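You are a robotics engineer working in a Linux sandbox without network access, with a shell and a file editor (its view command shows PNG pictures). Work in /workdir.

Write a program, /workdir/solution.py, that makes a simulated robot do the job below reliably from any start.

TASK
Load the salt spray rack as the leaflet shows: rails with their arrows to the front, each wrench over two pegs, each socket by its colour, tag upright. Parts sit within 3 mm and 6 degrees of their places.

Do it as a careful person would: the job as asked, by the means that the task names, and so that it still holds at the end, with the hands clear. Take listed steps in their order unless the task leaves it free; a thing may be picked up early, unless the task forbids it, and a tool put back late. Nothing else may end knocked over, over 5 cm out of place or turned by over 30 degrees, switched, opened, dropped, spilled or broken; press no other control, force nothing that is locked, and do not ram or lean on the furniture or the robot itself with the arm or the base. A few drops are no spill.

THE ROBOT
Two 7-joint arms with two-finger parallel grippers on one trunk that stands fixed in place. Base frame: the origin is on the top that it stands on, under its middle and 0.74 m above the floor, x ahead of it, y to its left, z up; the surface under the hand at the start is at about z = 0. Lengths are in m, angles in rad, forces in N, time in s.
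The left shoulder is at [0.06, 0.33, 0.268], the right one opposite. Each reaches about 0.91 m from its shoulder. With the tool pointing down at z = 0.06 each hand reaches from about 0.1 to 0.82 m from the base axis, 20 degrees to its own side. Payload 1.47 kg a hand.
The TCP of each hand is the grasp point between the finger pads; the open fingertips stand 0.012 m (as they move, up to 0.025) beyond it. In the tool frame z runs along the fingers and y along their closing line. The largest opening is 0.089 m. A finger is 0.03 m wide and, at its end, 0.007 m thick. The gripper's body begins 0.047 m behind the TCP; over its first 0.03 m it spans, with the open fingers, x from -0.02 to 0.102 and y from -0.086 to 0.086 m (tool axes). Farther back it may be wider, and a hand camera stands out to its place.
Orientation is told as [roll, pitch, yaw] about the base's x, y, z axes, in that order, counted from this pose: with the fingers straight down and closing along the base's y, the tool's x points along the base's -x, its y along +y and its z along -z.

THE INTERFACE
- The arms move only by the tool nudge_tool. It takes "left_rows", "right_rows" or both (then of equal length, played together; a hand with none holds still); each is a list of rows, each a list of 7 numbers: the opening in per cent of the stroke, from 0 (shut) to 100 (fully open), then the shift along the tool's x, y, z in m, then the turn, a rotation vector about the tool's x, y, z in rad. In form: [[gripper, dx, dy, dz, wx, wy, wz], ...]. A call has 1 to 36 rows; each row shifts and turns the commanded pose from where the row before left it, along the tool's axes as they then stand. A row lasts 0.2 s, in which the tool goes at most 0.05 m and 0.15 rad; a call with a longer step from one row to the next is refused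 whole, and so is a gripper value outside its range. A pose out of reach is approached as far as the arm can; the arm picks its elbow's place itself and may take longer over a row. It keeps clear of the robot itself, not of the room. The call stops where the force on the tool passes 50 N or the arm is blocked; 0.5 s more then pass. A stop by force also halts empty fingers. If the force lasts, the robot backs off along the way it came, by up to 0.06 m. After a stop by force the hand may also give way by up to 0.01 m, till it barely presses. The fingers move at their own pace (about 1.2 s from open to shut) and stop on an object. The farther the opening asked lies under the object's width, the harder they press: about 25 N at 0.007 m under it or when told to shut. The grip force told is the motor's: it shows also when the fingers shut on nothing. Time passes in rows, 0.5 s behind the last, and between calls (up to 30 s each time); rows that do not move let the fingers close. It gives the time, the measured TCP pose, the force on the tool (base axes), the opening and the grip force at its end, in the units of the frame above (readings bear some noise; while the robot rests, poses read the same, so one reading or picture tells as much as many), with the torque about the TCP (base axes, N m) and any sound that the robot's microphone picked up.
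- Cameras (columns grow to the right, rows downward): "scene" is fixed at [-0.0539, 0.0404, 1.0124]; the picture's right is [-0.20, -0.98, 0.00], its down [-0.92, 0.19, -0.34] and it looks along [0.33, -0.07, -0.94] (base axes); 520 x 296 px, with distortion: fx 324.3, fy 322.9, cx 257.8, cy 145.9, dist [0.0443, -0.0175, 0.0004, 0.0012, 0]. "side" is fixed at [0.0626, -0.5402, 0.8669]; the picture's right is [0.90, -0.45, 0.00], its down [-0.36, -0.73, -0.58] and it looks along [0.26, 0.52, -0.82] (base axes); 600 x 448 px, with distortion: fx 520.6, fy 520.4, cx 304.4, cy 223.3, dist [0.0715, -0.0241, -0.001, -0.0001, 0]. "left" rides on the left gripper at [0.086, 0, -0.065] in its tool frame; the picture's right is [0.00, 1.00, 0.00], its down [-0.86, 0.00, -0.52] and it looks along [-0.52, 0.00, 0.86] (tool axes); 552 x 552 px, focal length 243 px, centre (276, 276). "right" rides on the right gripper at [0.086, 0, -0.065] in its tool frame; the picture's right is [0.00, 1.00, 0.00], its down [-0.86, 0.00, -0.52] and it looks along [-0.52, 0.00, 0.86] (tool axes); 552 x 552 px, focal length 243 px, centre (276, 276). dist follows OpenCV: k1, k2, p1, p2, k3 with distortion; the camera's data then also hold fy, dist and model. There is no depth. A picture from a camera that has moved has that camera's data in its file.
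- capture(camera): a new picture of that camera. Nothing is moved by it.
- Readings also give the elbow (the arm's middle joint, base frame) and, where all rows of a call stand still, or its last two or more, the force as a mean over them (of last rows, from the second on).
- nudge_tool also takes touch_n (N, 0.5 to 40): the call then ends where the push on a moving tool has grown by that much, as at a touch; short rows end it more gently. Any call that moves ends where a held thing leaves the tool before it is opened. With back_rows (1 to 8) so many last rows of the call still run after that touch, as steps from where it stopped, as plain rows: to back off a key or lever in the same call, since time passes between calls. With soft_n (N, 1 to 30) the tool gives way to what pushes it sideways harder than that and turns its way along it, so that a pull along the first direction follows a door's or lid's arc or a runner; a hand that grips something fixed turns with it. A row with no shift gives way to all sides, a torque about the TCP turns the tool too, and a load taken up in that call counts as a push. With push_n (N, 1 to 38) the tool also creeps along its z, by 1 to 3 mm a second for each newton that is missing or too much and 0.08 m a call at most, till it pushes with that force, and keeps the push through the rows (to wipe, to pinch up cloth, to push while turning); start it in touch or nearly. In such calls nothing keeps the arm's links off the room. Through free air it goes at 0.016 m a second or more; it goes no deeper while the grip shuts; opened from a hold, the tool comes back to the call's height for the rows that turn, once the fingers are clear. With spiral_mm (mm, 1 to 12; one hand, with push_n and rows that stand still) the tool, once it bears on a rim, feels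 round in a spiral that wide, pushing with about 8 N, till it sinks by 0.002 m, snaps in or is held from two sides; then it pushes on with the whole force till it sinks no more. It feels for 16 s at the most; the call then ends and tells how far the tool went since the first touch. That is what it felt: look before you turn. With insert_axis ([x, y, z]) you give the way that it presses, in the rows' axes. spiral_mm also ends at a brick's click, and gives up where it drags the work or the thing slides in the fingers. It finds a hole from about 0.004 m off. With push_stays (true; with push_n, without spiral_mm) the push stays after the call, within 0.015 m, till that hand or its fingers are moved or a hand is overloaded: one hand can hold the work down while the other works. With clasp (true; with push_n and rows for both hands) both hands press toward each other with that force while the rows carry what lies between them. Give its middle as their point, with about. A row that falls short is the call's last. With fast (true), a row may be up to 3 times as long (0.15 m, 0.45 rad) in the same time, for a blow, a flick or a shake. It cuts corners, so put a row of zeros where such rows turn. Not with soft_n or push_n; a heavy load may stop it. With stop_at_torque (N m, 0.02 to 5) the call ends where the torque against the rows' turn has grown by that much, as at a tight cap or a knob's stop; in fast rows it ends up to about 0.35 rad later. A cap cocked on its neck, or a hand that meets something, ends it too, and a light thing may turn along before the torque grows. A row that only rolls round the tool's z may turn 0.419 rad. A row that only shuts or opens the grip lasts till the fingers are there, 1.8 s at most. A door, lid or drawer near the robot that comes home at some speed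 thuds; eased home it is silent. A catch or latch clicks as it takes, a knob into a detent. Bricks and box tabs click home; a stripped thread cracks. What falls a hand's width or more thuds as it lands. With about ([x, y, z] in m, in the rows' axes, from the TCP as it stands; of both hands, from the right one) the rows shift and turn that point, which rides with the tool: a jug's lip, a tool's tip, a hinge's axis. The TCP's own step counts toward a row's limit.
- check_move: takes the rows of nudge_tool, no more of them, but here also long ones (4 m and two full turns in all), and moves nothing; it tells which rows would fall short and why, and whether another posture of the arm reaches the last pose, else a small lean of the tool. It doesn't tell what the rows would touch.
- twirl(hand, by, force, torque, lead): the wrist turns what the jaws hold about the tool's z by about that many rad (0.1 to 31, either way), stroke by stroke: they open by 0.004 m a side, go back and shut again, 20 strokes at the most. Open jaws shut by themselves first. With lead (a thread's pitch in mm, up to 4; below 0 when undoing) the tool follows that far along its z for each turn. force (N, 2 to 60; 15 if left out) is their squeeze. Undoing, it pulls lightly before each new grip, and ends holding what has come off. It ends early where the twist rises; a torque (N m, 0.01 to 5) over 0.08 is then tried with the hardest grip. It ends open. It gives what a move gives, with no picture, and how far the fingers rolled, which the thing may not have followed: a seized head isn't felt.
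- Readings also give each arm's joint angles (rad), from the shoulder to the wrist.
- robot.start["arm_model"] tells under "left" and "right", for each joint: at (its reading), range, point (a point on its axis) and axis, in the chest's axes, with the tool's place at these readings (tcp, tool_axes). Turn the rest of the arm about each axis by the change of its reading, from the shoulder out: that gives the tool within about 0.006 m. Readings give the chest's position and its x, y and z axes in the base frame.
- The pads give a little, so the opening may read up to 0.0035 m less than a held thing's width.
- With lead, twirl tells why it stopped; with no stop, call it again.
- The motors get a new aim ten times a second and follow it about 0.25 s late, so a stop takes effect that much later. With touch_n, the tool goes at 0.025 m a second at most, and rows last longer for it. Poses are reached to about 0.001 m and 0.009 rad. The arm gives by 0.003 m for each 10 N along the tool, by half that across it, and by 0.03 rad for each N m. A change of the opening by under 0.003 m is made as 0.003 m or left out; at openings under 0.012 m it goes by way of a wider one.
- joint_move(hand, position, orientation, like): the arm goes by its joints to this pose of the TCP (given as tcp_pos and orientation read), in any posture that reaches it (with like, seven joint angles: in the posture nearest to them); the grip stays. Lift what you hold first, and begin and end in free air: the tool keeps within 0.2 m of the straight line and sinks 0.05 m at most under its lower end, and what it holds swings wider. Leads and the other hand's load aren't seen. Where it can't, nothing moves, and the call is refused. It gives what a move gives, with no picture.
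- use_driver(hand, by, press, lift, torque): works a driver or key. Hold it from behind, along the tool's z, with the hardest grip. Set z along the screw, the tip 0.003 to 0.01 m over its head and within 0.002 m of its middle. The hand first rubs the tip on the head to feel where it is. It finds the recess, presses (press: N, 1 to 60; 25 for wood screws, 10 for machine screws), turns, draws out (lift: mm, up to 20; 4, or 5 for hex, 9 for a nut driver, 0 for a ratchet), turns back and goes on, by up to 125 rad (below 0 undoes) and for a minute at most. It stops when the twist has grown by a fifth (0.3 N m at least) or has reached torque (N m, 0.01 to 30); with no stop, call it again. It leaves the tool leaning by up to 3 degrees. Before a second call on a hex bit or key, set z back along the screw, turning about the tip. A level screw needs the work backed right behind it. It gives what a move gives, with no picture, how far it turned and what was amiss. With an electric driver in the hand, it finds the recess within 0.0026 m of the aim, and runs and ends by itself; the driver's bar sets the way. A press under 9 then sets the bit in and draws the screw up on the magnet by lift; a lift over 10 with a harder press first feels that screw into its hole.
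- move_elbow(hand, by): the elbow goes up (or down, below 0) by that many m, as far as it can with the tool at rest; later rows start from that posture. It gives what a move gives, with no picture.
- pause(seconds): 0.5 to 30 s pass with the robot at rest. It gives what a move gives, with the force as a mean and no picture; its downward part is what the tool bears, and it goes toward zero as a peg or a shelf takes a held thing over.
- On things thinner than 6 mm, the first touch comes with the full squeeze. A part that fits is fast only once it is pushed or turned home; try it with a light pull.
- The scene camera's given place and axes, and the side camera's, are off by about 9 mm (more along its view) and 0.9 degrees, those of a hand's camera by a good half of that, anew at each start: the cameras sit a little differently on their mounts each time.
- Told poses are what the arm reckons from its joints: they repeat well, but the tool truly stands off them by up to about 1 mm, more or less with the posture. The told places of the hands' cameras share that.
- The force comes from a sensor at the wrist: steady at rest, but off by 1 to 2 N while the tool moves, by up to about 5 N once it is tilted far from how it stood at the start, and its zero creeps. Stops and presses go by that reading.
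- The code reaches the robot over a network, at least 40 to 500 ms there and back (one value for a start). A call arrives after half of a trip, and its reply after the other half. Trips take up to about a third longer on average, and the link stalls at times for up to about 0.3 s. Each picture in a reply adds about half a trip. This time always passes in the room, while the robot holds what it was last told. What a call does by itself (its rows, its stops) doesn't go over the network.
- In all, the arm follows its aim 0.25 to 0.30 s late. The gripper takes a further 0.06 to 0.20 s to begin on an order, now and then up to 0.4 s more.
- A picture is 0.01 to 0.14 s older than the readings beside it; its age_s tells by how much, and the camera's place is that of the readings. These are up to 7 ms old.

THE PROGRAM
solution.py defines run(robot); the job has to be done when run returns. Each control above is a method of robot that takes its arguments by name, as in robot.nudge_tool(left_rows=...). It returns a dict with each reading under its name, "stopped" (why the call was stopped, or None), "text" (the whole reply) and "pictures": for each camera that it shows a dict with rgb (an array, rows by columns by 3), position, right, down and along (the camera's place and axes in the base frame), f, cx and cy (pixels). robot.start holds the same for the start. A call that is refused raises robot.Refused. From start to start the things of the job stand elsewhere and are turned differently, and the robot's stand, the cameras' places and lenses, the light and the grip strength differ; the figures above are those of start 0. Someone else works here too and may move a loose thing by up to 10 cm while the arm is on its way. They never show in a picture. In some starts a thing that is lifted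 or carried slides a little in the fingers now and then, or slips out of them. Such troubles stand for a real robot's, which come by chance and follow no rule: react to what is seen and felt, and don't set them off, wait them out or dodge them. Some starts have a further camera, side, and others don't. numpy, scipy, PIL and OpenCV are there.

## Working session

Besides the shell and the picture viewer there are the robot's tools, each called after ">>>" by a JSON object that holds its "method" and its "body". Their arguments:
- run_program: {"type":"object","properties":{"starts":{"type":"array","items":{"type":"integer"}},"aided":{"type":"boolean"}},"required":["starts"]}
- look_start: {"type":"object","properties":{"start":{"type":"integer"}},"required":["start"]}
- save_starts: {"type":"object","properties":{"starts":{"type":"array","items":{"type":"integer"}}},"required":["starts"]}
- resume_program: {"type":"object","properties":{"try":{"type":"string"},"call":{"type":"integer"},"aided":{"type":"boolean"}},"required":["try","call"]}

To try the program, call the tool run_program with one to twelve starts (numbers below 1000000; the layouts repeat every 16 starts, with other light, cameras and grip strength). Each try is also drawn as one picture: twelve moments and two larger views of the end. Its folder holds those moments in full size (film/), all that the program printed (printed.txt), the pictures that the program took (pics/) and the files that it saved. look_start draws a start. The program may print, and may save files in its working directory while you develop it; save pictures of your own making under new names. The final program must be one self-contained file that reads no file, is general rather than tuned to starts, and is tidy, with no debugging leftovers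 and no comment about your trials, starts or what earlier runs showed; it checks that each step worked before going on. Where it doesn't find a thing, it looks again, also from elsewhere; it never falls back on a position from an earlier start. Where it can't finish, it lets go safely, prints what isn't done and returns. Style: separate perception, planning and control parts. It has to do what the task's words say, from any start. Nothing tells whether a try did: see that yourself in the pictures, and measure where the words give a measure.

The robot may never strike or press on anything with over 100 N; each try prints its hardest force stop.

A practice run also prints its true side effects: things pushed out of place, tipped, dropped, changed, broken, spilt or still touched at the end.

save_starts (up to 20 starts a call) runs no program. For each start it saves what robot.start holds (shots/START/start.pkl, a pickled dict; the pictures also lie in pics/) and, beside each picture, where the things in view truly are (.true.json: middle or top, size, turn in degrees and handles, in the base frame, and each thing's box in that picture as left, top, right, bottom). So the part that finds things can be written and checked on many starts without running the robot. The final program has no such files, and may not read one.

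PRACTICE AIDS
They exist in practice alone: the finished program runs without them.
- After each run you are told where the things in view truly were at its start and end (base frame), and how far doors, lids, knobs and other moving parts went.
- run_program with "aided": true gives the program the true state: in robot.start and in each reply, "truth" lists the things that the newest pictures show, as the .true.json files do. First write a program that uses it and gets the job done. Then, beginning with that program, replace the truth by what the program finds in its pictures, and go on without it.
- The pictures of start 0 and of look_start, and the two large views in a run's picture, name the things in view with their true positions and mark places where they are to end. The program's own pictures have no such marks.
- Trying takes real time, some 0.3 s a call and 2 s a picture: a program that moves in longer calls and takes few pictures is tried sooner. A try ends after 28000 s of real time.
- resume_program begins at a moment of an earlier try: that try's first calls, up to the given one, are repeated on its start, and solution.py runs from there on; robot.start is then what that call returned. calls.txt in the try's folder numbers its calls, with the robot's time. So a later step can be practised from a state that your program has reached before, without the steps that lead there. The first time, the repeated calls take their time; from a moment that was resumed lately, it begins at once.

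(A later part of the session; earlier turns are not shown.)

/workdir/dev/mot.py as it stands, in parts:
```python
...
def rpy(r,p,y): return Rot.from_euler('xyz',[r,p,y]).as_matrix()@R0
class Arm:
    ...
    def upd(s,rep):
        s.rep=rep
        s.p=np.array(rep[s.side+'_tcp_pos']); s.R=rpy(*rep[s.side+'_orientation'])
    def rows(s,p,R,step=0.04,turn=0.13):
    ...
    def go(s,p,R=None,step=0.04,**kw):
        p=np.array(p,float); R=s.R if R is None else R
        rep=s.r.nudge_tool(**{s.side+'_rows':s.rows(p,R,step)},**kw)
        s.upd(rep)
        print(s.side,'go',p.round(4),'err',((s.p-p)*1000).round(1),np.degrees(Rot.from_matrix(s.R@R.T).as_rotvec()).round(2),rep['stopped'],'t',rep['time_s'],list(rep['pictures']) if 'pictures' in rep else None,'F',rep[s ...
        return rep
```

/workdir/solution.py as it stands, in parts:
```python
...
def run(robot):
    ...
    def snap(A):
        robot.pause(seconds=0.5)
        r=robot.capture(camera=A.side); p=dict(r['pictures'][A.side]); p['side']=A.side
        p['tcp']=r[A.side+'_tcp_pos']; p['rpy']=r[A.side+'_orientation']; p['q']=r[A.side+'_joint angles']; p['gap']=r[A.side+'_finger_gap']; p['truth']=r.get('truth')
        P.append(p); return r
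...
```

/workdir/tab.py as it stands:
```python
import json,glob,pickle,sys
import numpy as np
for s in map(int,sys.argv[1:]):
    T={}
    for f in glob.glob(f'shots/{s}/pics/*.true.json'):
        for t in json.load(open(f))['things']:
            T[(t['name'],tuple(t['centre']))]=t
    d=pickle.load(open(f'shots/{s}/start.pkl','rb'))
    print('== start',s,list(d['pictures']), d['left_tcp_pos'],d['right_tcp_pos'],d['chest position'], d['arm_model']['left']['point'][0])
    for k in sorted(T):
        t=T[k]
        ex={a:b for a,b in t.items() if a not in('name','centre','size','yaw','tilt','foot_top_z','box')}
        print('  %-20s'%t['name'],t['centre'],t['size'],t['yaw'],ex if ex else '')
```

>>> {"method": "run_program", "body": {"starts": [3], "aided": true}}

```text
start 3: the program crashed; ended at 6 s after 5 calls; force stops 0; side effects: none; picture: runs/004_start3/film.png
truly, at the start (base frame, m): rack base middle [0.301, -0.053, 0.017], turned -91.0 degrees; peg rail middle [0.336, 0.12, 0.018], turned -95.0 degrees; peg rail middle [0.406, 0.211, 0.018], turned -89.0 degrees; silver ring wrench middle [0.266, -0.33, 0.017], turned 12.0 degrees; silver test socket middle [0.158, 0.189, 0.019], turned -107.0 degrees; black ring wrench middle [0.249, -0.252, 0.017], turned 12.0 degrees; black test socket middle [0.149, 0.057, 0.019], turned -82.0 degrees; gold ring wrench middle [0.275, -0.369, 0.017], turned 12.0 degrees; gold test socket middle [0.221, 0.189, 0.019], turned -107.0 degrees; blue ring wrench middle [0.257, -0.291, 0.017], turned 12.0 degrees; blue test socket middle [0.223, 0.128, 0.019], turned -112.0 degrees; collector tube middle [0.09, 0.157, 0.038], turned -93.0 degrees; fog funnel middle [0.489, 0.374, 0.023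], turned 177.0 degrees; batch tag middle [0.451, 0.271, 0.029], turned -108.0 degrees; leaflet middle [0.615, 0.073, 0.133], turned -90.0 degrees; immersion heater middle [0.403, -0.5, 0.08], turned -90.0 degrees
truly, at the end (base frame, m): rack base middle [0.301, -0.053, 0.017], turned -91.0 degrees; peg rail middle [0.336, 0.12, 0.018], turned -95.0 degrees; peg rail middle [0.406, 0.211, 0.018], turned -89.0 degrees; silver ring wrench middle [0.266, -0.33, 0.017], turned 12.0 degrees; silver test socket middle [0.158, 0.189, 0.019], turned -107.0 degrees; black ring wrench middle [0.249, -0.252, 0.017], turned 12.0 degrees; black test socket middle [0.149, 0.057, 0.019], turned -82.0 degrees; gold ring wrench middle [0.275, -0.369, 0.017], turned 12.0 degrees; gold test socket middle [0.221, 0.189, 0.019], turned -107.0 degrees; blue ring wrench middle [0.257, -0.291, 0.017], turned 12.0 degrees; blue test socket middle [0.223, 0.128, 0.019], turned -112.0 degrees; collector tube middle [0.09, 0.157, 0.038], turned -93.0 degrees; fog funnel middle [0.489, 0.374, 0.023], turned 177.0 degrees; batch tag middle [0.451, 0.271, 0.029], turned -108.0 degrees; stem thermometer middle [0.287, -0.5, 0.069], turned -90.0 degrees; immersion heater middle [0.403, -0.5, 0.08], turned -90.0 degrees
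right go [ 0.35 -0.42  0.3 ] err [-0.5 -0.3 -0.1] [ 0.11 -0.29 -0.11] None t 1.6 [] F [0.1, 0.0, 0.2]
left go [0.36 0.   0.25] err [-0.8 -1.1  0.1] [ 0.11 -0.06  0.  ] None t 3.1 [] F [0.1, 0.2, 0.0]
left go [ 0.361 -0.053  0.17 ] err [ 0.3  0.4 -0.5] [0. 0. 0.] None t 4.3 [] F [-0.1, -0.3, -0.1]
Traceback (most recent call last):
  File "solution.py", line 42, in run
    look(L,B,yaw,0.17,0.06)
    ~~~~^^^^^^^^^^^^^^^^^^^
  File "solution.py", line 38, in look
    A.go(p,R); snap(A)
               ~~~~^^^
  File "solution.py", line 33, in snap
    p['tcp']=r[A.side+'_tcp_pos']; p['rpy']=r[A.side+'_orientation']; p['q']=r[A.side+'_joint angles']; p['gap']=r[A.side+'_finger_gap']; p['truth']=r.get('truth')
             ~^^^^^^^^^^^^^^^^^^^
KeyError: 'left_tcp_pos'
```

>>> {"method": "save_starts", "body": {"starts": [16,17,18,19,35,51,1003,100003]}}

```text
shots/16: start.pkl, pics/000_scene.true.json, pics/000_right.true.json, pics/000_left.true.json, pics/000_side.true.json
shots/17: start.pkl, pics/000_scene.true.json, pics/000_right.true.json, pics/000_left.true.json, pics/000_side.true.json
shots/18: start.pkl, pics/000_scene.true.json, pics/000_right.true.json, pics/000_left.true.json, pics/000_side.true.json
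shots/19: start.pkl, pics/000_scene.true.json, pics/000_right.true.json, pics/000_left.true.json, pics/000_side.true.json
shots/35: start.pkl, pics/000_scene.true.json, pics/000_right.true.json, pics/000_left.true.json, pics/000_side.true.json
shots/51: start.pkl, pics/000_scene.true.json, pics/000_right.true.json, pics/000_left.true.json, pics/000_side.true.json
shots/1003: start.pkl, pics/000_scene.true.json, pics/000_right.true.json, pics/000_left.true.json, pics/000_side.true.json
shots/100003: start.pkl, pics/000_scene.true.json, pics/000_right.true.json, pics/000_left.true.json, pics/000_side.true.json
```

```bash
cd /workdir; python3 tab.py 19 35 100003 | cut -c1-150; python3 - <<'E'
s=open('solution.py').read()
s=s.replace("        robot.pause(seconds=0.5)\n        r=robot.capture(camera=A.side); p=dict(r['pictures'][A.side])","        r=robot.pause(seconds=0.5)\n        c=robot.capture(camera=A.side); p=dict(c['pictures'][A.side])").replace("r.get('truth')","c.get('truth')")
open('solution.py','w').write(s)
E
```

```text
== start 19 ['scene', 'right', 'left', 'side'] [0.3801, 0.0937, 0.2988] [0.3035, -0.6484, 0.298] [0.0001, 0.0, 0.2681] [0.06, 0.33, 0.0]
  air pipe             [0.345, -0.5, 0.077] [0.024, 0.024, 0.13] -90.0 
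  batch tag            [0.451, 0.271, 0.029] [0.036, 0.004, 0.046] -108.0 
  black ring wrench    [0.249, -0.252, 0.017] [0.183, 0.022, 0.009] 12.0 
  black test socket    [0.149, 0.057, 0.019] [0.026, 0.026, 0.038] -82.0 
  blue ring wrench     [0.257, -0.291, 0.017] [0.137, 0.016, 0.007] 12.0 
  blue test socket     [0.224, 0.128, 0.019] [0.026, 0.026, 0.038] -112.0 
  collector tube       [0.09, 0.157, 0.038] [0.03, 0.03, 0.075] -93.0 
  fog funnel           [0.489, 0.374, 0.023] [0.056, 0.056, 0.046] 177.0 
  gold ring wrench     [0.274, -0.369, 0.017] [0.16, 0.019, 0.008] 12.0 
  gold test socket     [0.222, 0.189, 0.019] [0.026, 0.026, 0.038] -107.0 
  peg rail             [0.336, 0.12, 0.018] [0.022, 0.14, 0.036] -95.0 
  peg rail             [0.406, 0.211, 0.018] [0.022, 0.14, 0.036] -89.0 
  rack base            [0.301, -0.053, 0.017] [0.276, 0.232, 0.034] -91.0 
  silver ring wrench   [0.266, -0.33, 0.017] [0.206, 0.025, 0.009] 12.0 
  silver test socket   [0.158, 0.189, 0.019] [0.026, 0.026, 0.038] -107.0 
  stem thermometer     [0.287, -0.5, 0.069] [0.032, 0.032, 0.113] -90.0 
== start 35 ['scene', 'right', 'left', 'side'] [0.5276, 0.0834, 0.3467] [0.3884, -0.251, 0.3141] [0.0001, -0.0001, 0.268] [0.06, 0.33, 0.0]
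  batch tag            [0.451, 0.271, 0.029] [0.036, 0.004, 0.046] -108.0 
  black ring wrench    [0.249, -0.252, 0.017] [0.183, 0.022, 0.009] 12.0 
  black test socket    [0.149, 0.057, 0.019] [0.026, 0.026, 0.038] -82.0 
  blue ring wrench     [0.257, -0.291, 0.017] [0.137, 0.016, 0.007] 12.0 
  blue test socket     [0.223, 0.128, 0.019] [0.026, 0.026, 0.038] -112.0 
  collector tube       [0.09, 0.157, 0.038] [0.03, 0.03, 0.075] -93.0 
  fog funnel           [0.489, 0.374, 0.023] [0.056, 0.056, 0.046] 177.0 
  gold ring wrench     [0.275, -0.369, 0.017] [0.16, 0.019, 0.008] 12.0 
  gold test socket     [0.221, 0.189, 0.019] [0.026, 0.026, 0.038] -107.0 
  immersion heater     [0.403, -0.5, 0.08] [0.026, 0.026, 0.136] -90.0 
  leaflet              [0.615, 0.073, 0.133] [0.42, 0.193, 0.265] -90.0 
  peg rail             [0.336, 0.12, 0.018] [0.022, 0.14, 0.036] -95.0 
  peg rail             [0.406, 0.211, 0.018] [0.022, 0.14, 0.036] -89.0 
  rack base            [0.301, -0.053, 0.017] [0.276, 0.232, 0.034] -91.0 
  silver ring wrench   [0.266, -0.33, 0.017] [0.206, 0.025, 0.009] 12.0 
  silver test socket   [0.158, 0.189, 0.019] [0.026, 0.026, 0.038] -107.0 
== start 100003 ['scene', 'right', 'left', 'side'] [0.4575, 0.0707, 0.2645] [0.4132, -0.2081, 0.2683] [0.0, 0.0001, 0.268] [0.06, 0.33, 0.0]
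  batch tag            [0.451, 0.271, 0.029] [0.036, 0.004, 0.046] -108.0 
  black ring wrench    [0.249, -0.252, 0.017] [0.183, 0.022, 0.009] 12.0 
  black test socket    [0.149, 0.057, 0.019] [0.026, 0.026, 0.038] -82.0 
  blue ring wrench     [0.257, -0.291, 0.017] [0.137, 0.016, 0.007] 12.0 
  blue test socket     [0.223, 0.128, 0.019] [0.026, 0.026, 0.038] -112.0 
  collector tube       [0.09, 0.157, 0.038] [0.03, 0.03, 0.075] -93.0 
  fog funnel           [0.489, 0.374, 0.023] [0.056, 0.056, 0.046] 177.0 
  gold ring wrench     [0.275, -0.369, 0.017] [0.16, 0.019, 0.008] 12.0 
  gold test socket     [0.221, 0.189, 0.019] [0.026, 0.026, 0.038] -107.0 
  leaflet              [0.615, 0.073, 0.133] [0.42, 0.193, 0.265] -90.0 
  peg rail             [0.336, 0.12, 0.018] [0.022, 0.14, 0.036] -95.0 
  peg rail             [0.406, 0.211, 0.018] [0.022, 0.14, 0.036] -89.0 
  rack base            [0.301, -0.053, 0.017] [0.276, 0.232, 0.034] -91.0 
  silver ring wrench   [0.266, -0.33, 0.017] [0.206, 0.025, 0.009] 12.0 
  silver test socket   [0.158, 0.189, 0.019] [0.026, 0.026, 0.038] -107.0 
  wrench rest          [0.262, -0.31, 0.007] [0.17, 0.087, 0.014] -78.0 
```

>>> {"method": "run_program", "body": {"starts": [3], "aided": true}}

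```text
start 3: the program ran to its end; ended at 131 s after 140 calls; force stops 0; side effects: none; picture: runs/006_start3/film.png
truly, at the start (base frame, m): rack base middle [0.301, -0.053, 0.017], turned -91.0 degrees; peg rail middle [0.336, 0.12, 0.018], turned -95.0 degrees; peg rail middle [0.406, 0.211, 0.018], turned -89.0 degrees; silver ring wrench middle [0.266, -0.33, 0.017], turned 12.0 degrees; silver test socket middle [0.158, 0.189, 0.019], turned -107.0 degrees; black ring wrench middle [0.249, -0.252, 0.017], turned 12.0 degrees; black test socket middle [0.149, 0.057, 0.019], turned -82.0 degrees; gold ring wrench middle [0.275, -0.369, 0.017], turned 12.0 degrees; gold test socket middle [0.221, 0.189, 0.019], turned -107.0 degrees; blue ring wrench middle [0.257, -0.291, 0.017], turned 12.0 degrees; blue test socket middle [0.223, 0.128, 0.019], turned -112.0 degrees; collector tube middle [0.09, 0.157, 0.038], turned -93.0 degrees; fog funnel middle [0.489, 0.374, 0.023], turned 177.0 degrees; batch tag middle [0.451, 0.271, 0.029], turned -108.0 degrees; leaflet middle [0.615, 0.073, 0.133], turned -90.0 degrees; immersion heater middle [0.403, -0.5, 0.08], turned -90.0 degrees
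truly, at the end (base frame, m): rack base middle [0.301, -0.053, 0.017], turned -91.0 degrees; peg rail middle [0.336, 0.12, 0.018], turned -95.0 degrees; peg rail middle [0.406, 0.211, 0.018], turned -89.0 degrees; silver ring wrench middle [0.266, -0.33, 0.017], turned 12.0 degrees; silver test socket middle [0.158, 0.189, 0.019], turned -107.0 degrees; black ring wrench middle [0.249, -0.252, 0.017], turned 12.0 degrees; black test socket middle [0.149, 0.057, 0.019], turned -82.0 degrees; gold ring wrench middle [0.275, -0.369, 0.017], turned 12.0 degrees; gold test socket middle [0.221, 0.189, 0.019], turned -107.0 degrees; blue ring wrench middle [0.257, -0.291, 0.017], turned 12.0 degrees; blue test socket middle [0.223, 0.128, 0.019], turned -112.0 degrees; collector tube middle [0.09, 0.157, 0.038], turned -93.0 degrees; fog funnel middle [0.489, 0.374, 0.023], turned 177.0 degrees; batch tag middle [0.451, 0.271, 0.029], turned -108.0 degrees; wrench rest middle [0.262, -0.31, 0.007], turned -78.0 degrees; stem thermometer middle [0.287, -0.5, 0.069], turned -90.0 degrees
 0.12 0.29] None t 69.1 [] F [0.3, -0.1, 0.2]
left go [0.451 0.271 0.085] err [ 0.1 -0.4  0.4] [ 0.02  0.16 -0.11] None t 72.4 [] F [0.0, -0.3, -0.1]
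left go [0.451 0.271 0.085] err [-0.3  0.1 -1. ] [-2.000e-02  1.200e-01  4.555e+01] None t 74.7 [] F [0.2, -0.4, 0.2]
left go [0.489 0.374 0.085] err [ 0.5  0.8 -0.7] [-0.17  0.11  0.17] None t 78.1 [] F [0.2, -0.1, 0.0]
left go [0.489 0.374 0.085] err [-0.7  0.6 -0.1] [-0.04  0.2  10.14] None t 81.2 [] F [0.2, -0.1, 0.0]
left go [0.489 0.374 0.085] err [-0.8  0.5 -0.5] [ 0.08  0.15 61.71] None t 83.2 [] F [0.2, 0.0, 0.0]
left go [0.222 0.16  0.11 ] err [-0.3 -0.3 -0.1] [-0.11 -0.06  0.29] None t 87.0 [] F [0.0, -0.2, 0.1]
left go [0.222 0.16  0.11 ] err [ 0.4 -0.3 -0.1] [ 0.37 -0.   -0.34] None t 90.2 [] F [0.2, 0.0, 0.0]
left go [0.222 0.16  0.11 ] err [0.2 0.1 0.1] [-0.51  0.35  0.23] None t 93.5 [] F [0.2, -0.1, 0.0]
left go [0.149 0.057 0.11 ] err [-0.3  0.  -0.8] [ 0.57 -0.29 -0.11] None t 98.1 [] F [0.3, -0.2, -0.1]
left go [0.149 0.057 0.11 ] err [-0.2  0.7 -0.2] [-0.21 -0.02 -0.06] None t 101.3 [] F [0.4, -0.2, 0.3]
left go [0.149 0.057 0.11 ] err [ 0.   0.1 -0.4] [ 0.03 -0.12  0.17] None t 104.6 [] F [0.0, -0.2, 0.2]
left go [0.2 0.1 0.2] err [-0.4 -0.4  0.3] [-0.17  0.04 -0.17] None t 107.0 [] F [-0.1, 0.0, -0.1]
left go [0.09  0.157 0.12 ] err [ 59.9 -31.   43.2] [ 0.03 -0.12  0.11] None t 108.1 [] F [0.0, -0.3, 0.1]
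left go [0.09  0.157 0.12 ] err [15.3 -9.5 13.7] [ 0.09  0.07 13.29] None t 111.1 [] F [0.1, -0.1, 0.1]
left go [0.3  0.2  0.25] err [-187.5  -51.2 -110.5] [ 0.28 -0.45  0.06] None t 113.2 [] F [0.2, -0.3, 0.1]
left go [0.4  0.35 0.25] err [-283.5 -198.4 -109.3] [   0.54    0.39 -133.67] None t 114.0 [] F [-0.3, -0.2, 0.1]
right go [ 0.302 -0.31   0.12 ] err [-1.4  0.7  0.8] [-0.29  0.23  0.  ] None t 115.8 [] F [0.3, 0.0, 0.2]
right go [ 0.2899 -0.2813  0.12  ] err [ 0.7 -0.4  0.2] [0.41 0.01 0.06] None t 119.1 [] F [0.1, -0.2, 0.1]
right go [ 0.262 -0.27   0.12 ] err [ 9.6 -2.4  0.6] [ -0.15   0.2  -16.33] None t 122.0 [] F [0.2, -0.3, 0.0]
right go [ 0.33  -0.25   0.055] err [-57.  -20.7  64.2] [ -0.53  -0.04 -15.87] None t 124.0 [] F [-0.2, -0.1, -0.2]
right go [ 0.35  -0.32   0.055] err [-76.1  50.   64.5] [ -0.89   0.24 -15.87] None t 126.0 [] F [0.1, 0.0, 0.0]
right go [ 0.2   -0.26   0.055] err [71.  -8.6 62.4] [ -0.9    0.24 -15.36] None t 128.1 [] F [0.2, -0.3, 0.0]
right go [ 0.22  -0.34   0.055] err [49.3 71.4 61.5] [ -0.9    0.24 -15.36] None t 130.1 [] F [0.3, 0.0, 0.0]
```

```bash
cd /workdir; head -32 runs/006_start3/printed.txt | cut -c1-120; cat > dev/mont.py <<'E'
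import pickle,numpy as np,cv2,sys
def mont(ims,out,cols=4,s=0.6,labels=None):
    o=[]
    for i,im in enumerate(ims):
        im=cv2.resize(np.ascontiguousarray(im),None,fx=s,fy=s,interpolation=cv2.INTER_AREA if s<1 else cv2.INTER_CUBIC)
        cv2.putText(im,str(labels[i] if labels is not None else i),(4,16),0,0.55,(255,0,0),2); o.append(im)
    H=max(i.shape[0] for i in o);W=max(i.shape[1] for i in o)
    o=[cv2.copyMakeBorder(i,0,H-i.shape[0],0,W-i.shape[1],0) for i in o]
    while len(o)%cols:o.append(o[0]*0)
    cv2.imwrite(out,np.vstack([np.hstack(o[i:i+cols]) for i in range(0,len(o),cols)])[...,::-1])
E
python3 -c "
import sys;sys.path.insert(0,'dev')
from mont import *
P=pickle.load(open('runs/006_start3/P.pkl','rb'))
print(len(P))
mont([p['rgb'][:400] for p in P[:42]],'v/a.png',6,0.45)
"
```

```text
right go [ 0.35 -0.42  0.3 ] err [-0.7 -0.7 -0.5] [ 0.11 -0.29 -0.11] None t 1.6 [] F [0.1, -0.2, 0.1]
left go [0.36 0.   0.25] err [-0.6 -0.6  0. ] [ 0.11 -0.06  0.  ] None t 3.1 [] F [0.2, 0.2, 0.0]
left go [ 0.361 -0.053  0.17 ] err [ 0.9 -0.3 -0.2] [0. 0. 0.] None t 4.3 [] F [-0.1, -0.3, 0.1]
left go [ 0.3428 -0.096   0.17  ] err [-0.7  0.   0.5] [-0.12 -0.12  0.06] None t 7.6 [] F [0.0, 0.1, 0.1]
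left go [ 0.301 -0.113  0.17 ] err [ 0.6  0.7 -0.3] [-0.11  0.11 -0.06] None t 10.7 [] F [0.1, 0.1, -0.1]
left go [ 0.261  -0.0977  0.17  ] err [24.2 -9.7 -0.7] [-0.06  0.49 25.38] None t 13.2 [] F [-0.1, 0.1, -0.1]
left go [ 0.2411 -0.0555  0.17  ] err [ 44.2 -51.2  -0.3] [ 0.17  0.28 70.7 ] None t 15.2 [] F [0.5, -0.1, -0.3]
left go [0.36   0.0392 0.07  ] err [ -74.7 -146.    99.6] [ 0.24  0.19 70.7 ] None t 17.2 [] F [0.5, -0.1, -0.1]
left go [ 0.36   -0.0508  0.07  ] err [-74.7 -56.   99.6] [ 0.24  0.19 70.7 ] None t 19.3 [] F [0.6, -0.1, -0.1]
left go [ 0.36   -0.1408  0.07  ] err [-74.7  34.   99.6] [ 0.24  0.19 70.7 ] None t 21.3 [] F [0.5, -0.1, 0.0]
left go [ 0.23   -0.1008  0.07  ] err [55.3 -6.  99.6] [ 0.24  0.19 70.7 ] None t 23.4 [] F [0.5, -0.1, 0.0]
left go [0.23   0.0192 0.07  ] err [  55.3 -126.    99.6] [ 0.24  0.19 70.7 ] None t 25.4 [] F [0.4, -0.1, 0.0]
left go [ 0.301 -0.053  0.1  ] err [-15.7 -53.8  69.6] [ 0.14  0.25 24.87] None t 27.4 [] F [0.5, -0.1, -0.1]
left go [ 0.301 -0.053  0.1  ] err [-0.8  0.4 -0.6] [ 0.23 -0.06 -0.23] None t 29.9 [] F [0.5, 0.2, 0.0]
left go [ 0.301 -0.053  0.1  ] err [0.8 0.3 0.3] [ 0.04 -0.2   0.34] None t 32.9 [] F [0.4, -0.3, 0.0]
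left go [0.4  0.04 0.07] err [-0.2 -0.7 -0.7] [-0.11  0.11 -0.11] None t 36.1 [] F [0.2, 0.0, 0.0]
left go [ 0.4  -0.05  0.07] err [ 0.4 -0.6 -0.2] [ 0.    0.11 -0.11] None t 38.6 [] F [0.1, -0.1, -0.1]
left go [ 0.4  -0.14  0.07] err [-0.1  0.5  0.7] [ 0.    0.11 -0.11] None t 41.0 [] F [0.5, 0.2, 0.0]
left go [ 0.27 -0.1   0.07] err [-0.4 -0.5 -0.1] [-0.29 -0.23  0.29] None t 43.7 [] F [0.2, 0.0, 0.2]
left go [0.27 0.02 0.07] err [-0.1  0.2 -0.1] [-0.11  0.23 -0.29] None t 46.4 [] F [0.2, 0.0, 0.1]
left go [0.336 0.12  0.085] err [-0.6 -0.1  0.7] [ 0.4  -0.23  0.  ] None t 49.1 [] F [0.3, -0.1, 0.0]
left go [0.336 0.12  0.085] err [0.8 0.  0.6] [0.   0.   0.17] None t 52.3 [] F [0.2, -0.1, 0.0]
left go [0.336 0.12  0.085] err [-0.7 -0.6 -0.2] [-0.23  0.02 13.92] None t 55.4 [] F [0.3, -0.3, 0.1]
left go [0.406 0.211 0.085] err [-0.1  0.4  0.1] [0.17 0.29 0.29] None t 59.6 [] F [-0.1, 0.1, 0.1]
left go [0.406 0.211 0.085] err [-0.4 -0.4  0. ] [ 0.18  0.14 -0.34] None t 62.9 [] F [0.1, 0.0, 0.0]
left go [0.406 0.211 0.085] err [-0.1 -0.6 -0.2] [-0.09 -0.41 33.06] None t 65.3 [] F [0.2, -0.2, 0.2]
left go [0.451 0.271 0.085] err [-0.7  1.1  0.1] [0.23 0.12 0.29] None t 69.1 [] F [0.3, -0.1, 0.2]
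left go [0.451 0.271 0.085] err [ 0.1 -0.4  0.4] [ 0.02  0.16 -0.11] None t 72.4 [] F [0.0, -0.3, -0.1]
left go [0.451 0.271 0.085] err [-0.3  0.1 -1. ] [-2.000e-02  1.200e-01  4.555e+01] None t 74.7 [] F [0.2, -0.4, 0.2]
left go [0.489 0.374 0.085] err [ 0.5  0.8 -0.7] [-0.17  0.11  0.17] None t 78.1 [] F [0.2, -0.1, 0.0]
left go [0.489 0.374 0.085] err [-0.7  0.6 -0.1] [-0.04  0.2  10.14] None t 81.2 [] F [0.2, -0.1, 0.0]
left go [0.489 0.374 0.085] err [-0.8  0.5 -0.5] [ 0.08  0.15 61.71] None t 83.2 [] F [0.2, 0.0, 0.0]
45
```

View /workdir/v/a.png

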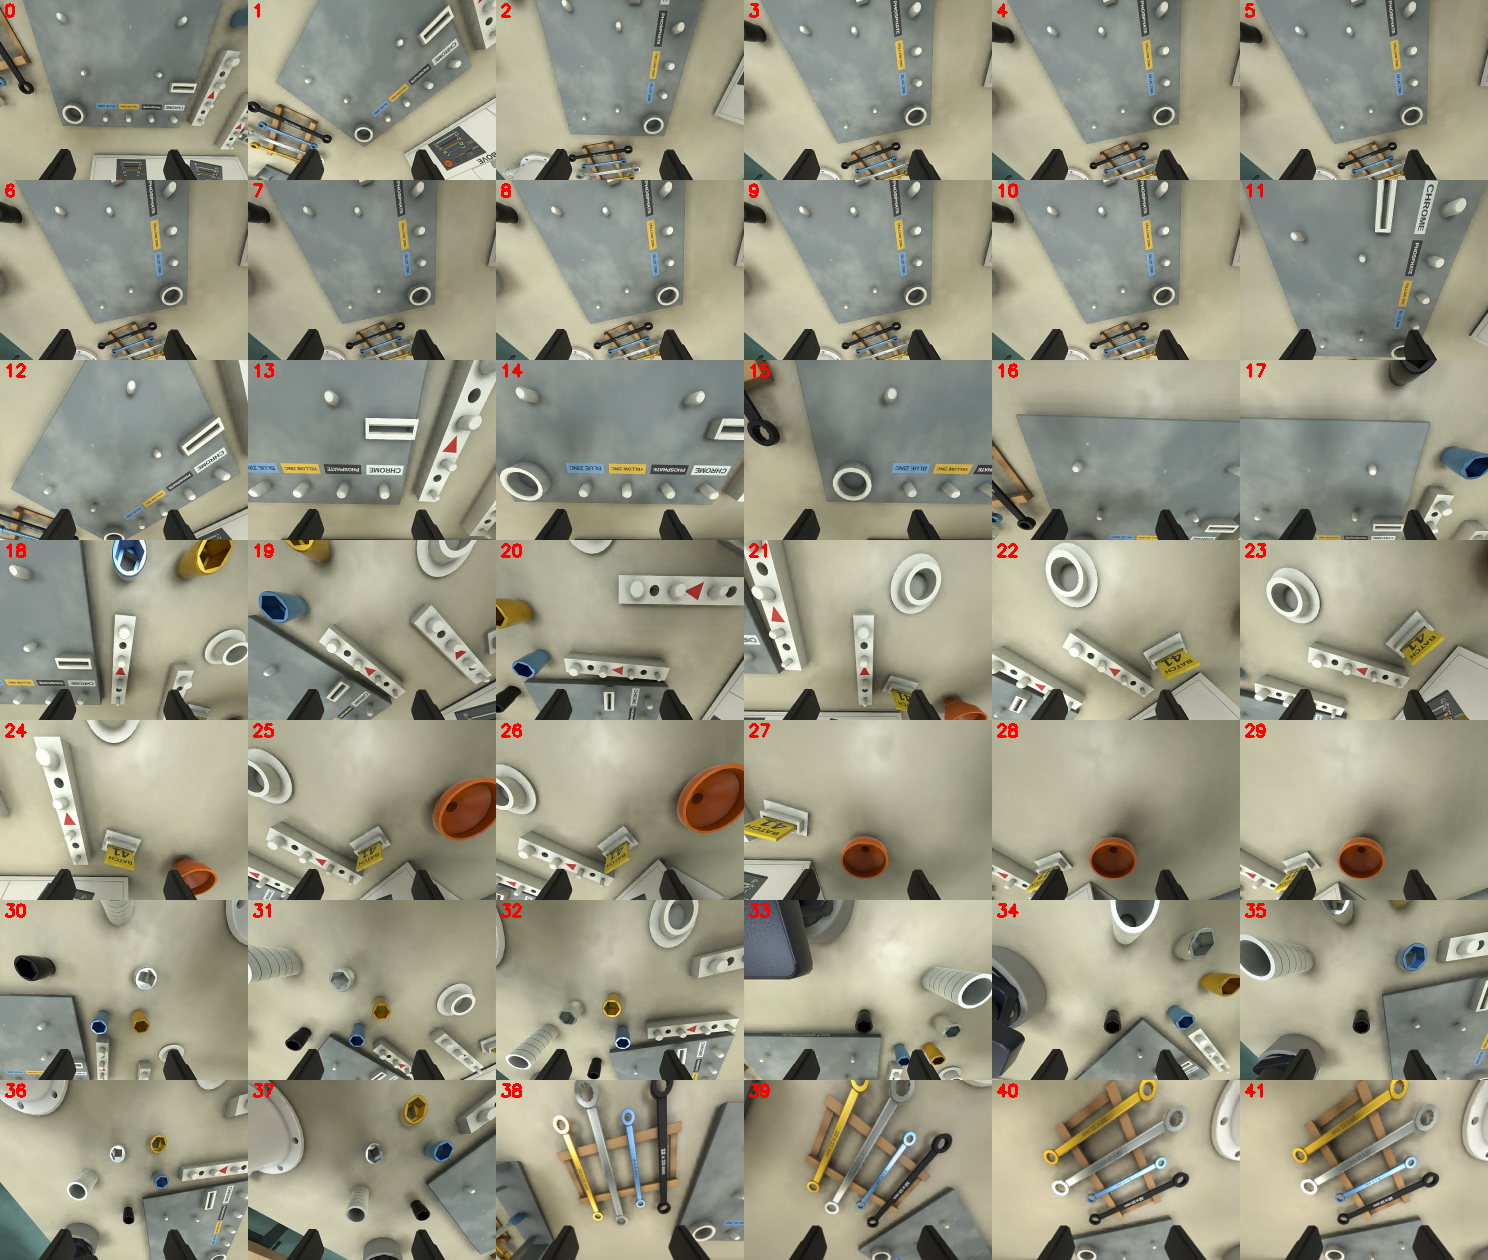

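```bash
cd /workdir; python3 -c "
import sys;sys.path.insert(0,'dev')
from mont import *
P=pickle.load(open('runs/006_start3/P.pkl','rb'))
I=[13,15,20,24,18,26]
mont([P[i]['rgb'][:400] for i in I],'v/a.png',2,1.4,I)
I=[38,40,31,35,22,33]
mont([P[i]['rgb'][:400] for i in I],'v/b.png',2,1.4,I)
print(P[13]['truth'])
"
```

```text
[{'name': 'rack base', 'centre': [0.301, -0.053, 0.017], 'size': [0.276, 0.232, 0.034], 'yaw': -91.0, 'tilt': 0, 'foot_top_z': [0.0, 0.034]}, {'name': 'peg rail', 'centre': [0.336, 0.12, 0.018], 'size': [0.022, 0.14, 0.036], 'yaw': -95.0, 'tilt': 0, 'foot_top_z': [0.0, 0.036]}, {'name': 'peg rail', 'centre': [0.406, 0.211, 0.018], 'size': [0.022, 0.14, 0.036], 'yaw': -89.0, 'tilt': 0, 'foot_top_z': [0.0, 0.036]}, {'name': 'silver ring wrench', 'centre': [0.266, -0.33, 0.017], 'size': [0.206, 0.025, 0.009], 'yaw': 12.0, 'tilt': 0, 'foot_top_z': [0.012, 0.021]}, {'name': 'silver test socket', 'centre': [0.158, 0.189, 0.019], 'size': [0.026, 0.026, 0.038], 'yaw': -107.0, 'tilt': 0, 'foot_top_z': [0.0, 0.038]}, {'name': 'black ring wrench', 'centre': [0.249, -0.252, 0.017], 'size': [0.183, 0.022, 0.009], 'yaw': 12.0, 'tilt': 0, 'foot_top_z': [0.012, 0.021]}, {'name': 'black test socket', 'centre': [0.149, 0.057, 0.019], 'size': [0.026, 0.026, 0.038], 'yaw': -82.0, 'tilt': 0, 'foot_top_z': [0.0, 0.038]}, {'name': 'gold ring wrench', 'centre': [0.275, -0.369, 0.017], 'size': [0.16, 0.019, 0.008], 'yaw': 12.0, 'tilt': 0, 'foot_top_z': [0.013, 0.021]}, {'name': 'gold test socket', 'centre': [0.221, 0.189, 0.019], 'size': [0.026, 0.026, 0.038], 'yaw': -107.0, 'tilt': 0, 'foot_top_z': [0.0, 0.038]}, {'name': 'blue ring wrench', 'centre': [0.257, -0.291, 0.017], 'size': [0.137, 0.016, 0.007], 'yaw': 12.0, 'tilt': 0, 'foot_top_z': [0.013, 0.02]}, {'name': 'blue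 test socket', 'centre': [0.223, 0.128, 0.019], 'size': [0.026, 0.026, 0.038], 'yaw': -112.0, 'tilt': 0, 'foot_top_z': [0.0, 0.038]}, {'name': 'collector tube', 'centre': [0.09, 0.157, 0.038], 'size': [0.03, 0.03, 0.075], 'yaw': -93.0, 'tilt': 0, 'foot_top_z': [0.0, 0.075]}, {'name': 'fog funnel', 'centre': [0.489, 0.374, 0.023], 'size': [0.056, 0.056, 0.046], 'yaw': 177.0, 'tilt': 0, 'foot_top_z': [0.0, 0.046]}, {'name': 'batch tag', 'centre': [0.451, 0.271, 0.029], 'size': [0.036, 0.004, 0.046], 'yaw': -108.0, 'tilt': 0, 'foot_top_z': [0.006, 0.052]}, {'name': 'leaflet', 'centre': [0.615, 0.073, 0.133], 'size': [0.42, 0.193, 0.265], 'yaw': -90.0, 'tilt': 0, 'foot_top_z': [0.0, 0.265]}, {'name': 'stem thermometer', 'centre': [0.287, -0.5, 0.069], 'size': [0.032, 0.032, 0.113], 'yaw': -90.0, 'tilt': 0, 'foot_top_z': [0.012, 0.125]}]
```

View /workdir/v/a.png

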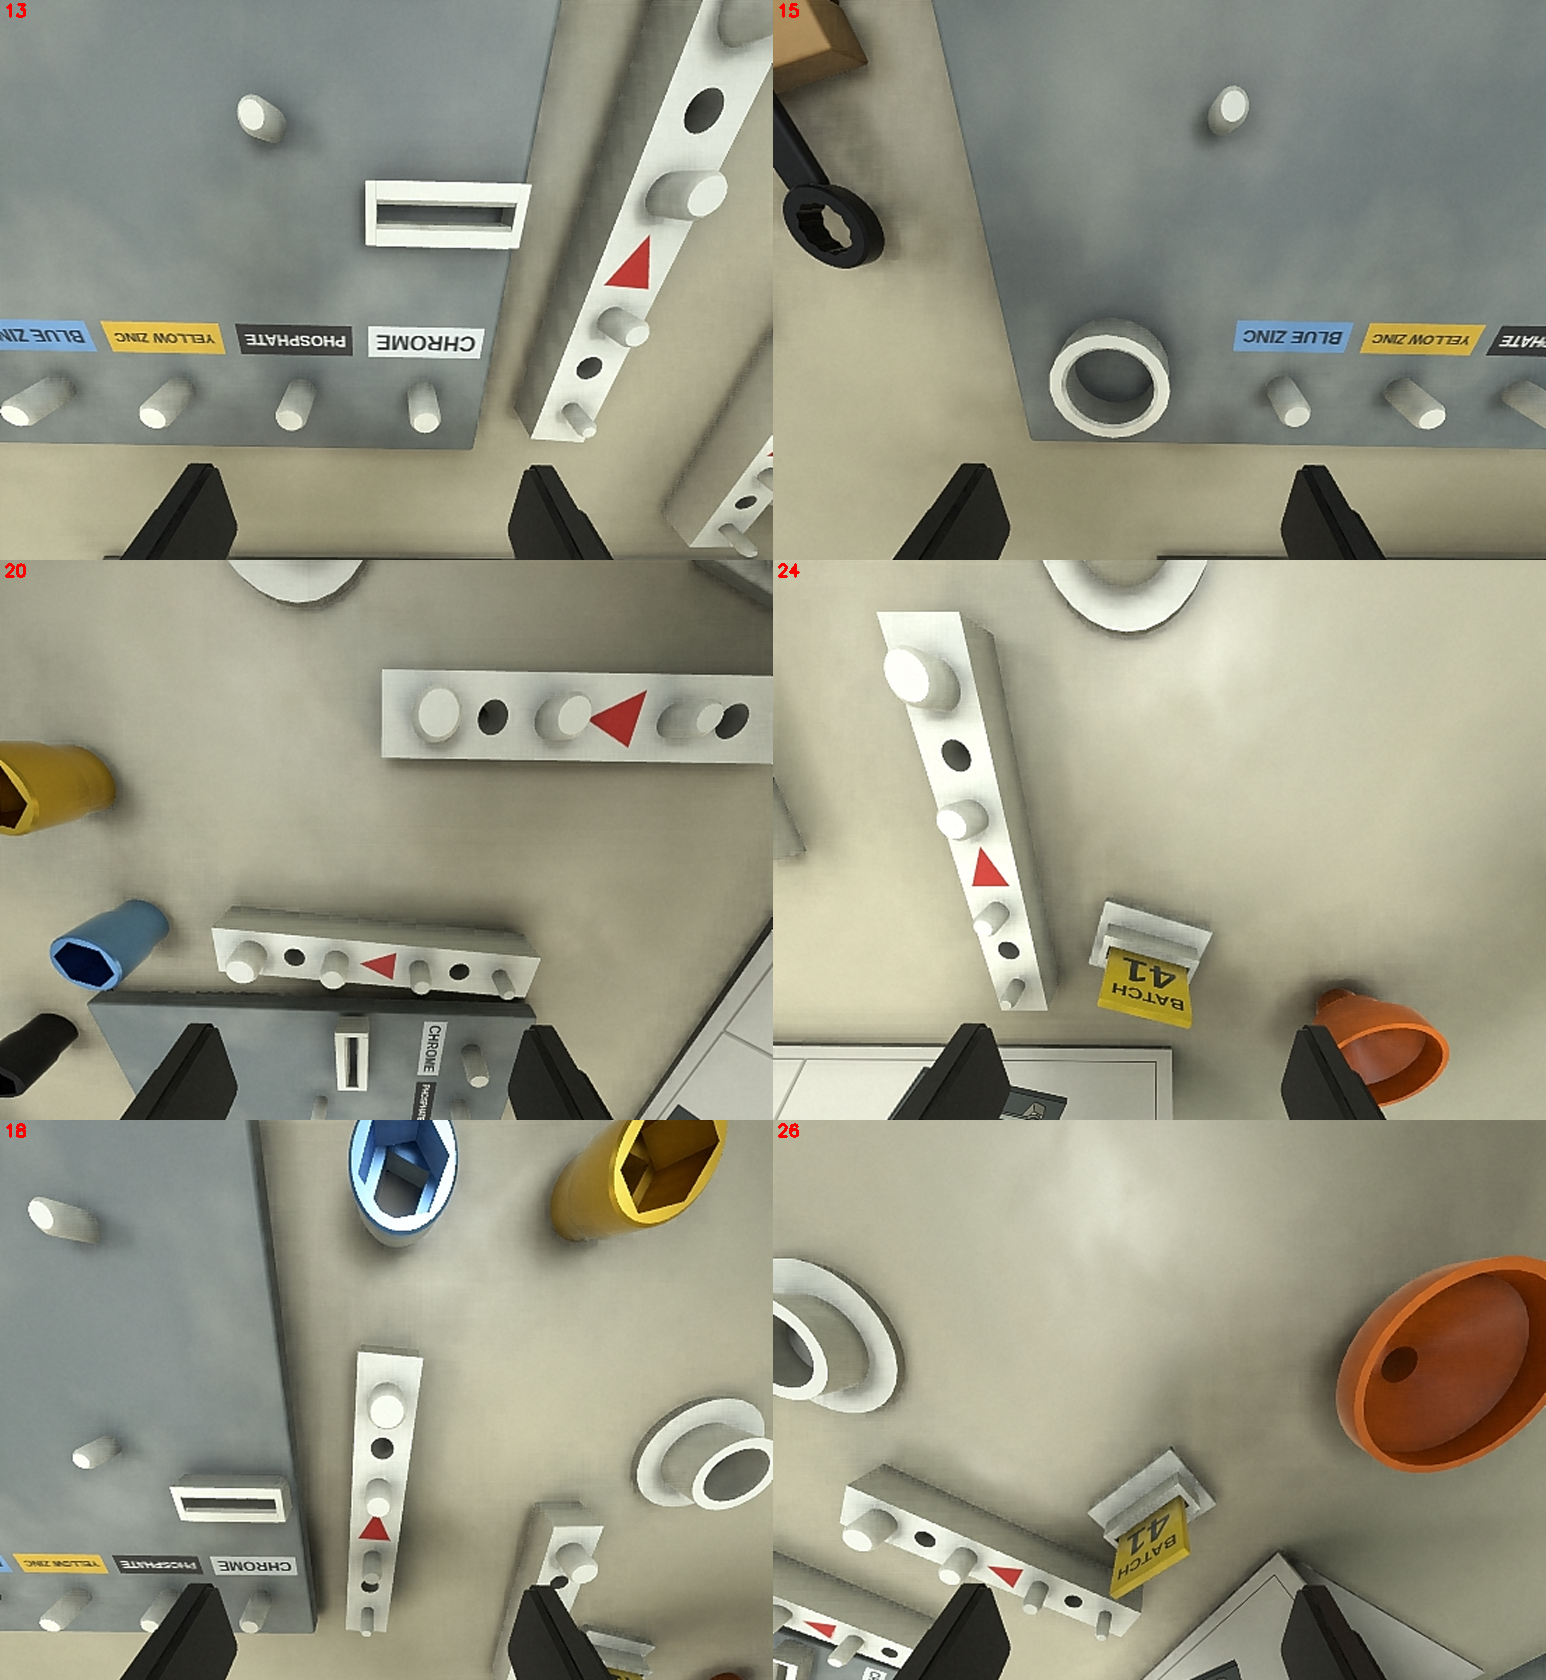

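View /workdir/v/b.png

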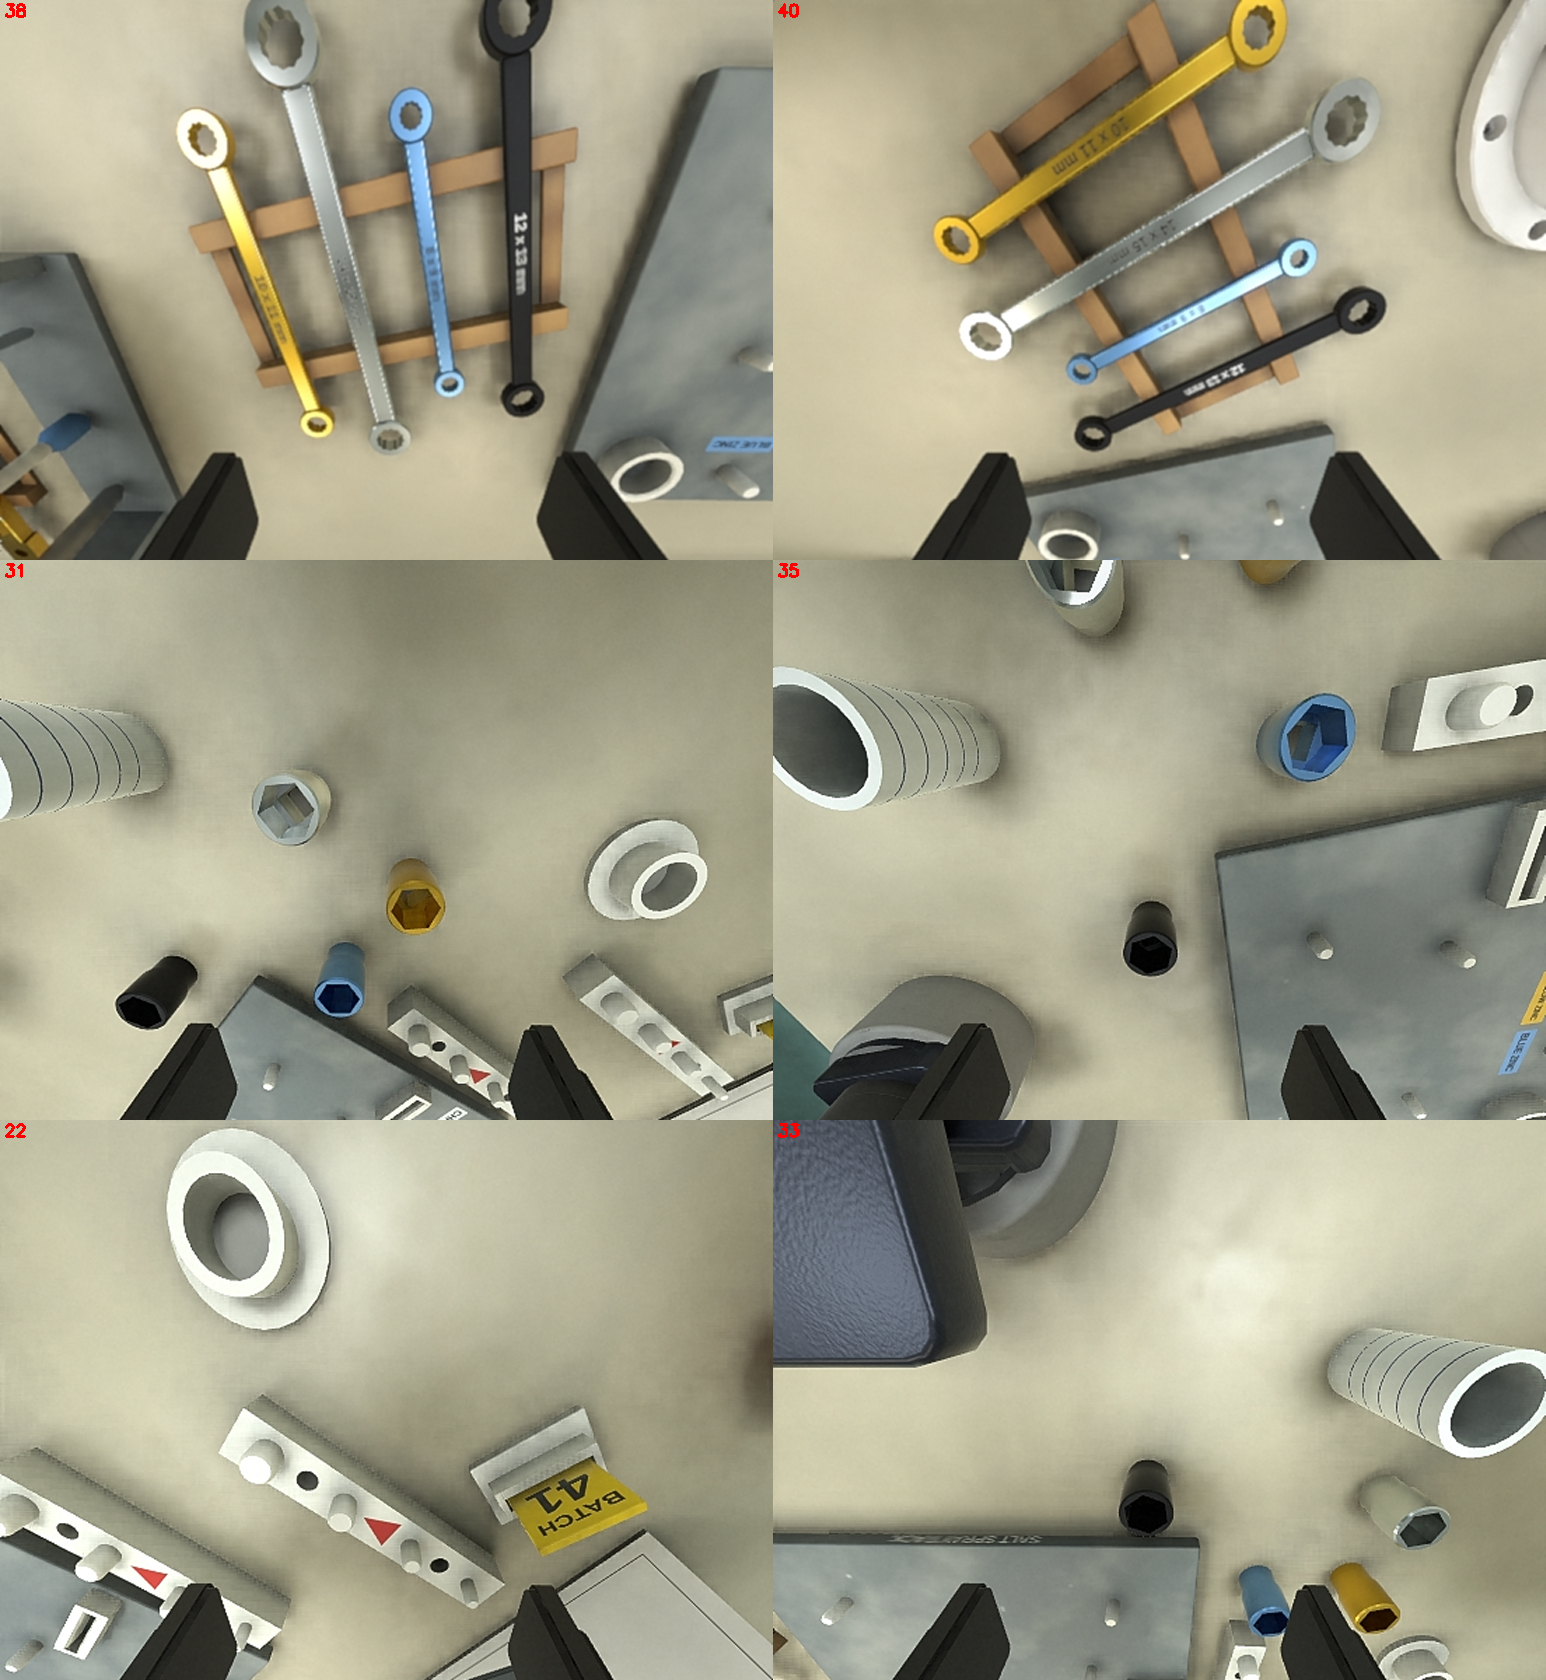

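```bash
cd /workdir; python3 -c "
import sys;sys.path.insert(0,'dev')
from mont import *
ims=[]
for s in (7,15,12,3):
    d=pickle.load(open(f'shots/{s}/start.pkl','rb')); ims.append(d['pictures']['side']['rgb'])
mont(ims,'v/a.png',2,1.0,[7,15,12,3])
"; ls runs/006_start3/film; cat dev/mot.py > solution.py; cat >> solution.py <<'E'
import time
def run(robot):
    L=Arm(robot,'left'); Rr=Arm(robot,'right')
    def show(t,r,s='left'): print(t,r['time_s'],r[s+'_tcp_pos'],r[s+'_orientation'],r[s+'_joint angles'],r[s+'_wrist_force'],r['stopped'])
    Rr.go([0.35,-0.42,0.3])
    r=L.go([0.30,0.0,0.12],rpy(0,0,0)); print({k:v for k,v in r.items() if k!='text'})
    for i in range(2): show('pause',robot.pause(seconds=0.5))
    for i in range(3): show('zero',robot.nudge_tool(left_rows=[[100,0,0,0,0,0,0]]))
    for i in range(5): show('y+0.3',robot.nudge_tool(left_rows=[[100,0,0.0003,0,0,0,0]]))
    for i in range(5): show('y-0.3',robot.nudge_tool(left_rows=[[100,0,-0.0003,0,0,0,0]]))
    for i in range(4): show('wz+.002',robot.nudge_tool(left_rows=[[100,0,0,0,0,0,0.002]]))
    for i in range(4): show('wz-.002',robot.nudge_tool(left_rows=[[100,0,0,0,0,0,-0.002]]))
    for i in range(2):
        show('x+40',robot.nudge_tool(left_rows=[[100,0.04,0,0,0,0,0]])); show('pause',robot.pause(seconds=0.5))
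        c=robot.capture(camera='left'); p=c['pictures']['left']; print(p['position'],p['right'],p['along'],c.keys())
        show('x-40',robot.nudge_tool(left_rows=[[100,-0.04,0,0,0,0,0]])); show('pause',robot.pause(seconds=0.5))
    L.upd(robot.pause(seconds=0.5))
    def chk(p,R):
        c=robot.check_move(left_rows=L.rows(np.array(p),R,0.1))
        print('check',p,c)
    chk([0.3,0.1,0.1],rpy(0,0,0))
    chk([0.176,0.334,0.04],rpy(0,0,0))
    chk([0.3,0.0,0.1],rpy(0,0,-2.5))
    chk([0.3,-0.5,0.1],rpy(0,0,0))
    chk([0.08,0.0,0.05],rpy(0,0,0))
    r=robot.joint_move(hand='left',position=[0.3,0.05,0.2],orientation=[0,0,-2.8]); print(r['text'])
    try:
        r=robot.joint_move(hand='left',position=[0.176,0.334,0.10],orientation=[0,0,3.14]); print(r['text'])
    except robot.Refused as e: print('refused',e)
E
```

```text
00_0s.png
01_11s.png
02_21s.png
03_33s.png
04_44s.png
05_55s.png
06_72s.png
07_83s.png
08_98s.png
09_111s.png
10_124s.png
11_131s.png
```

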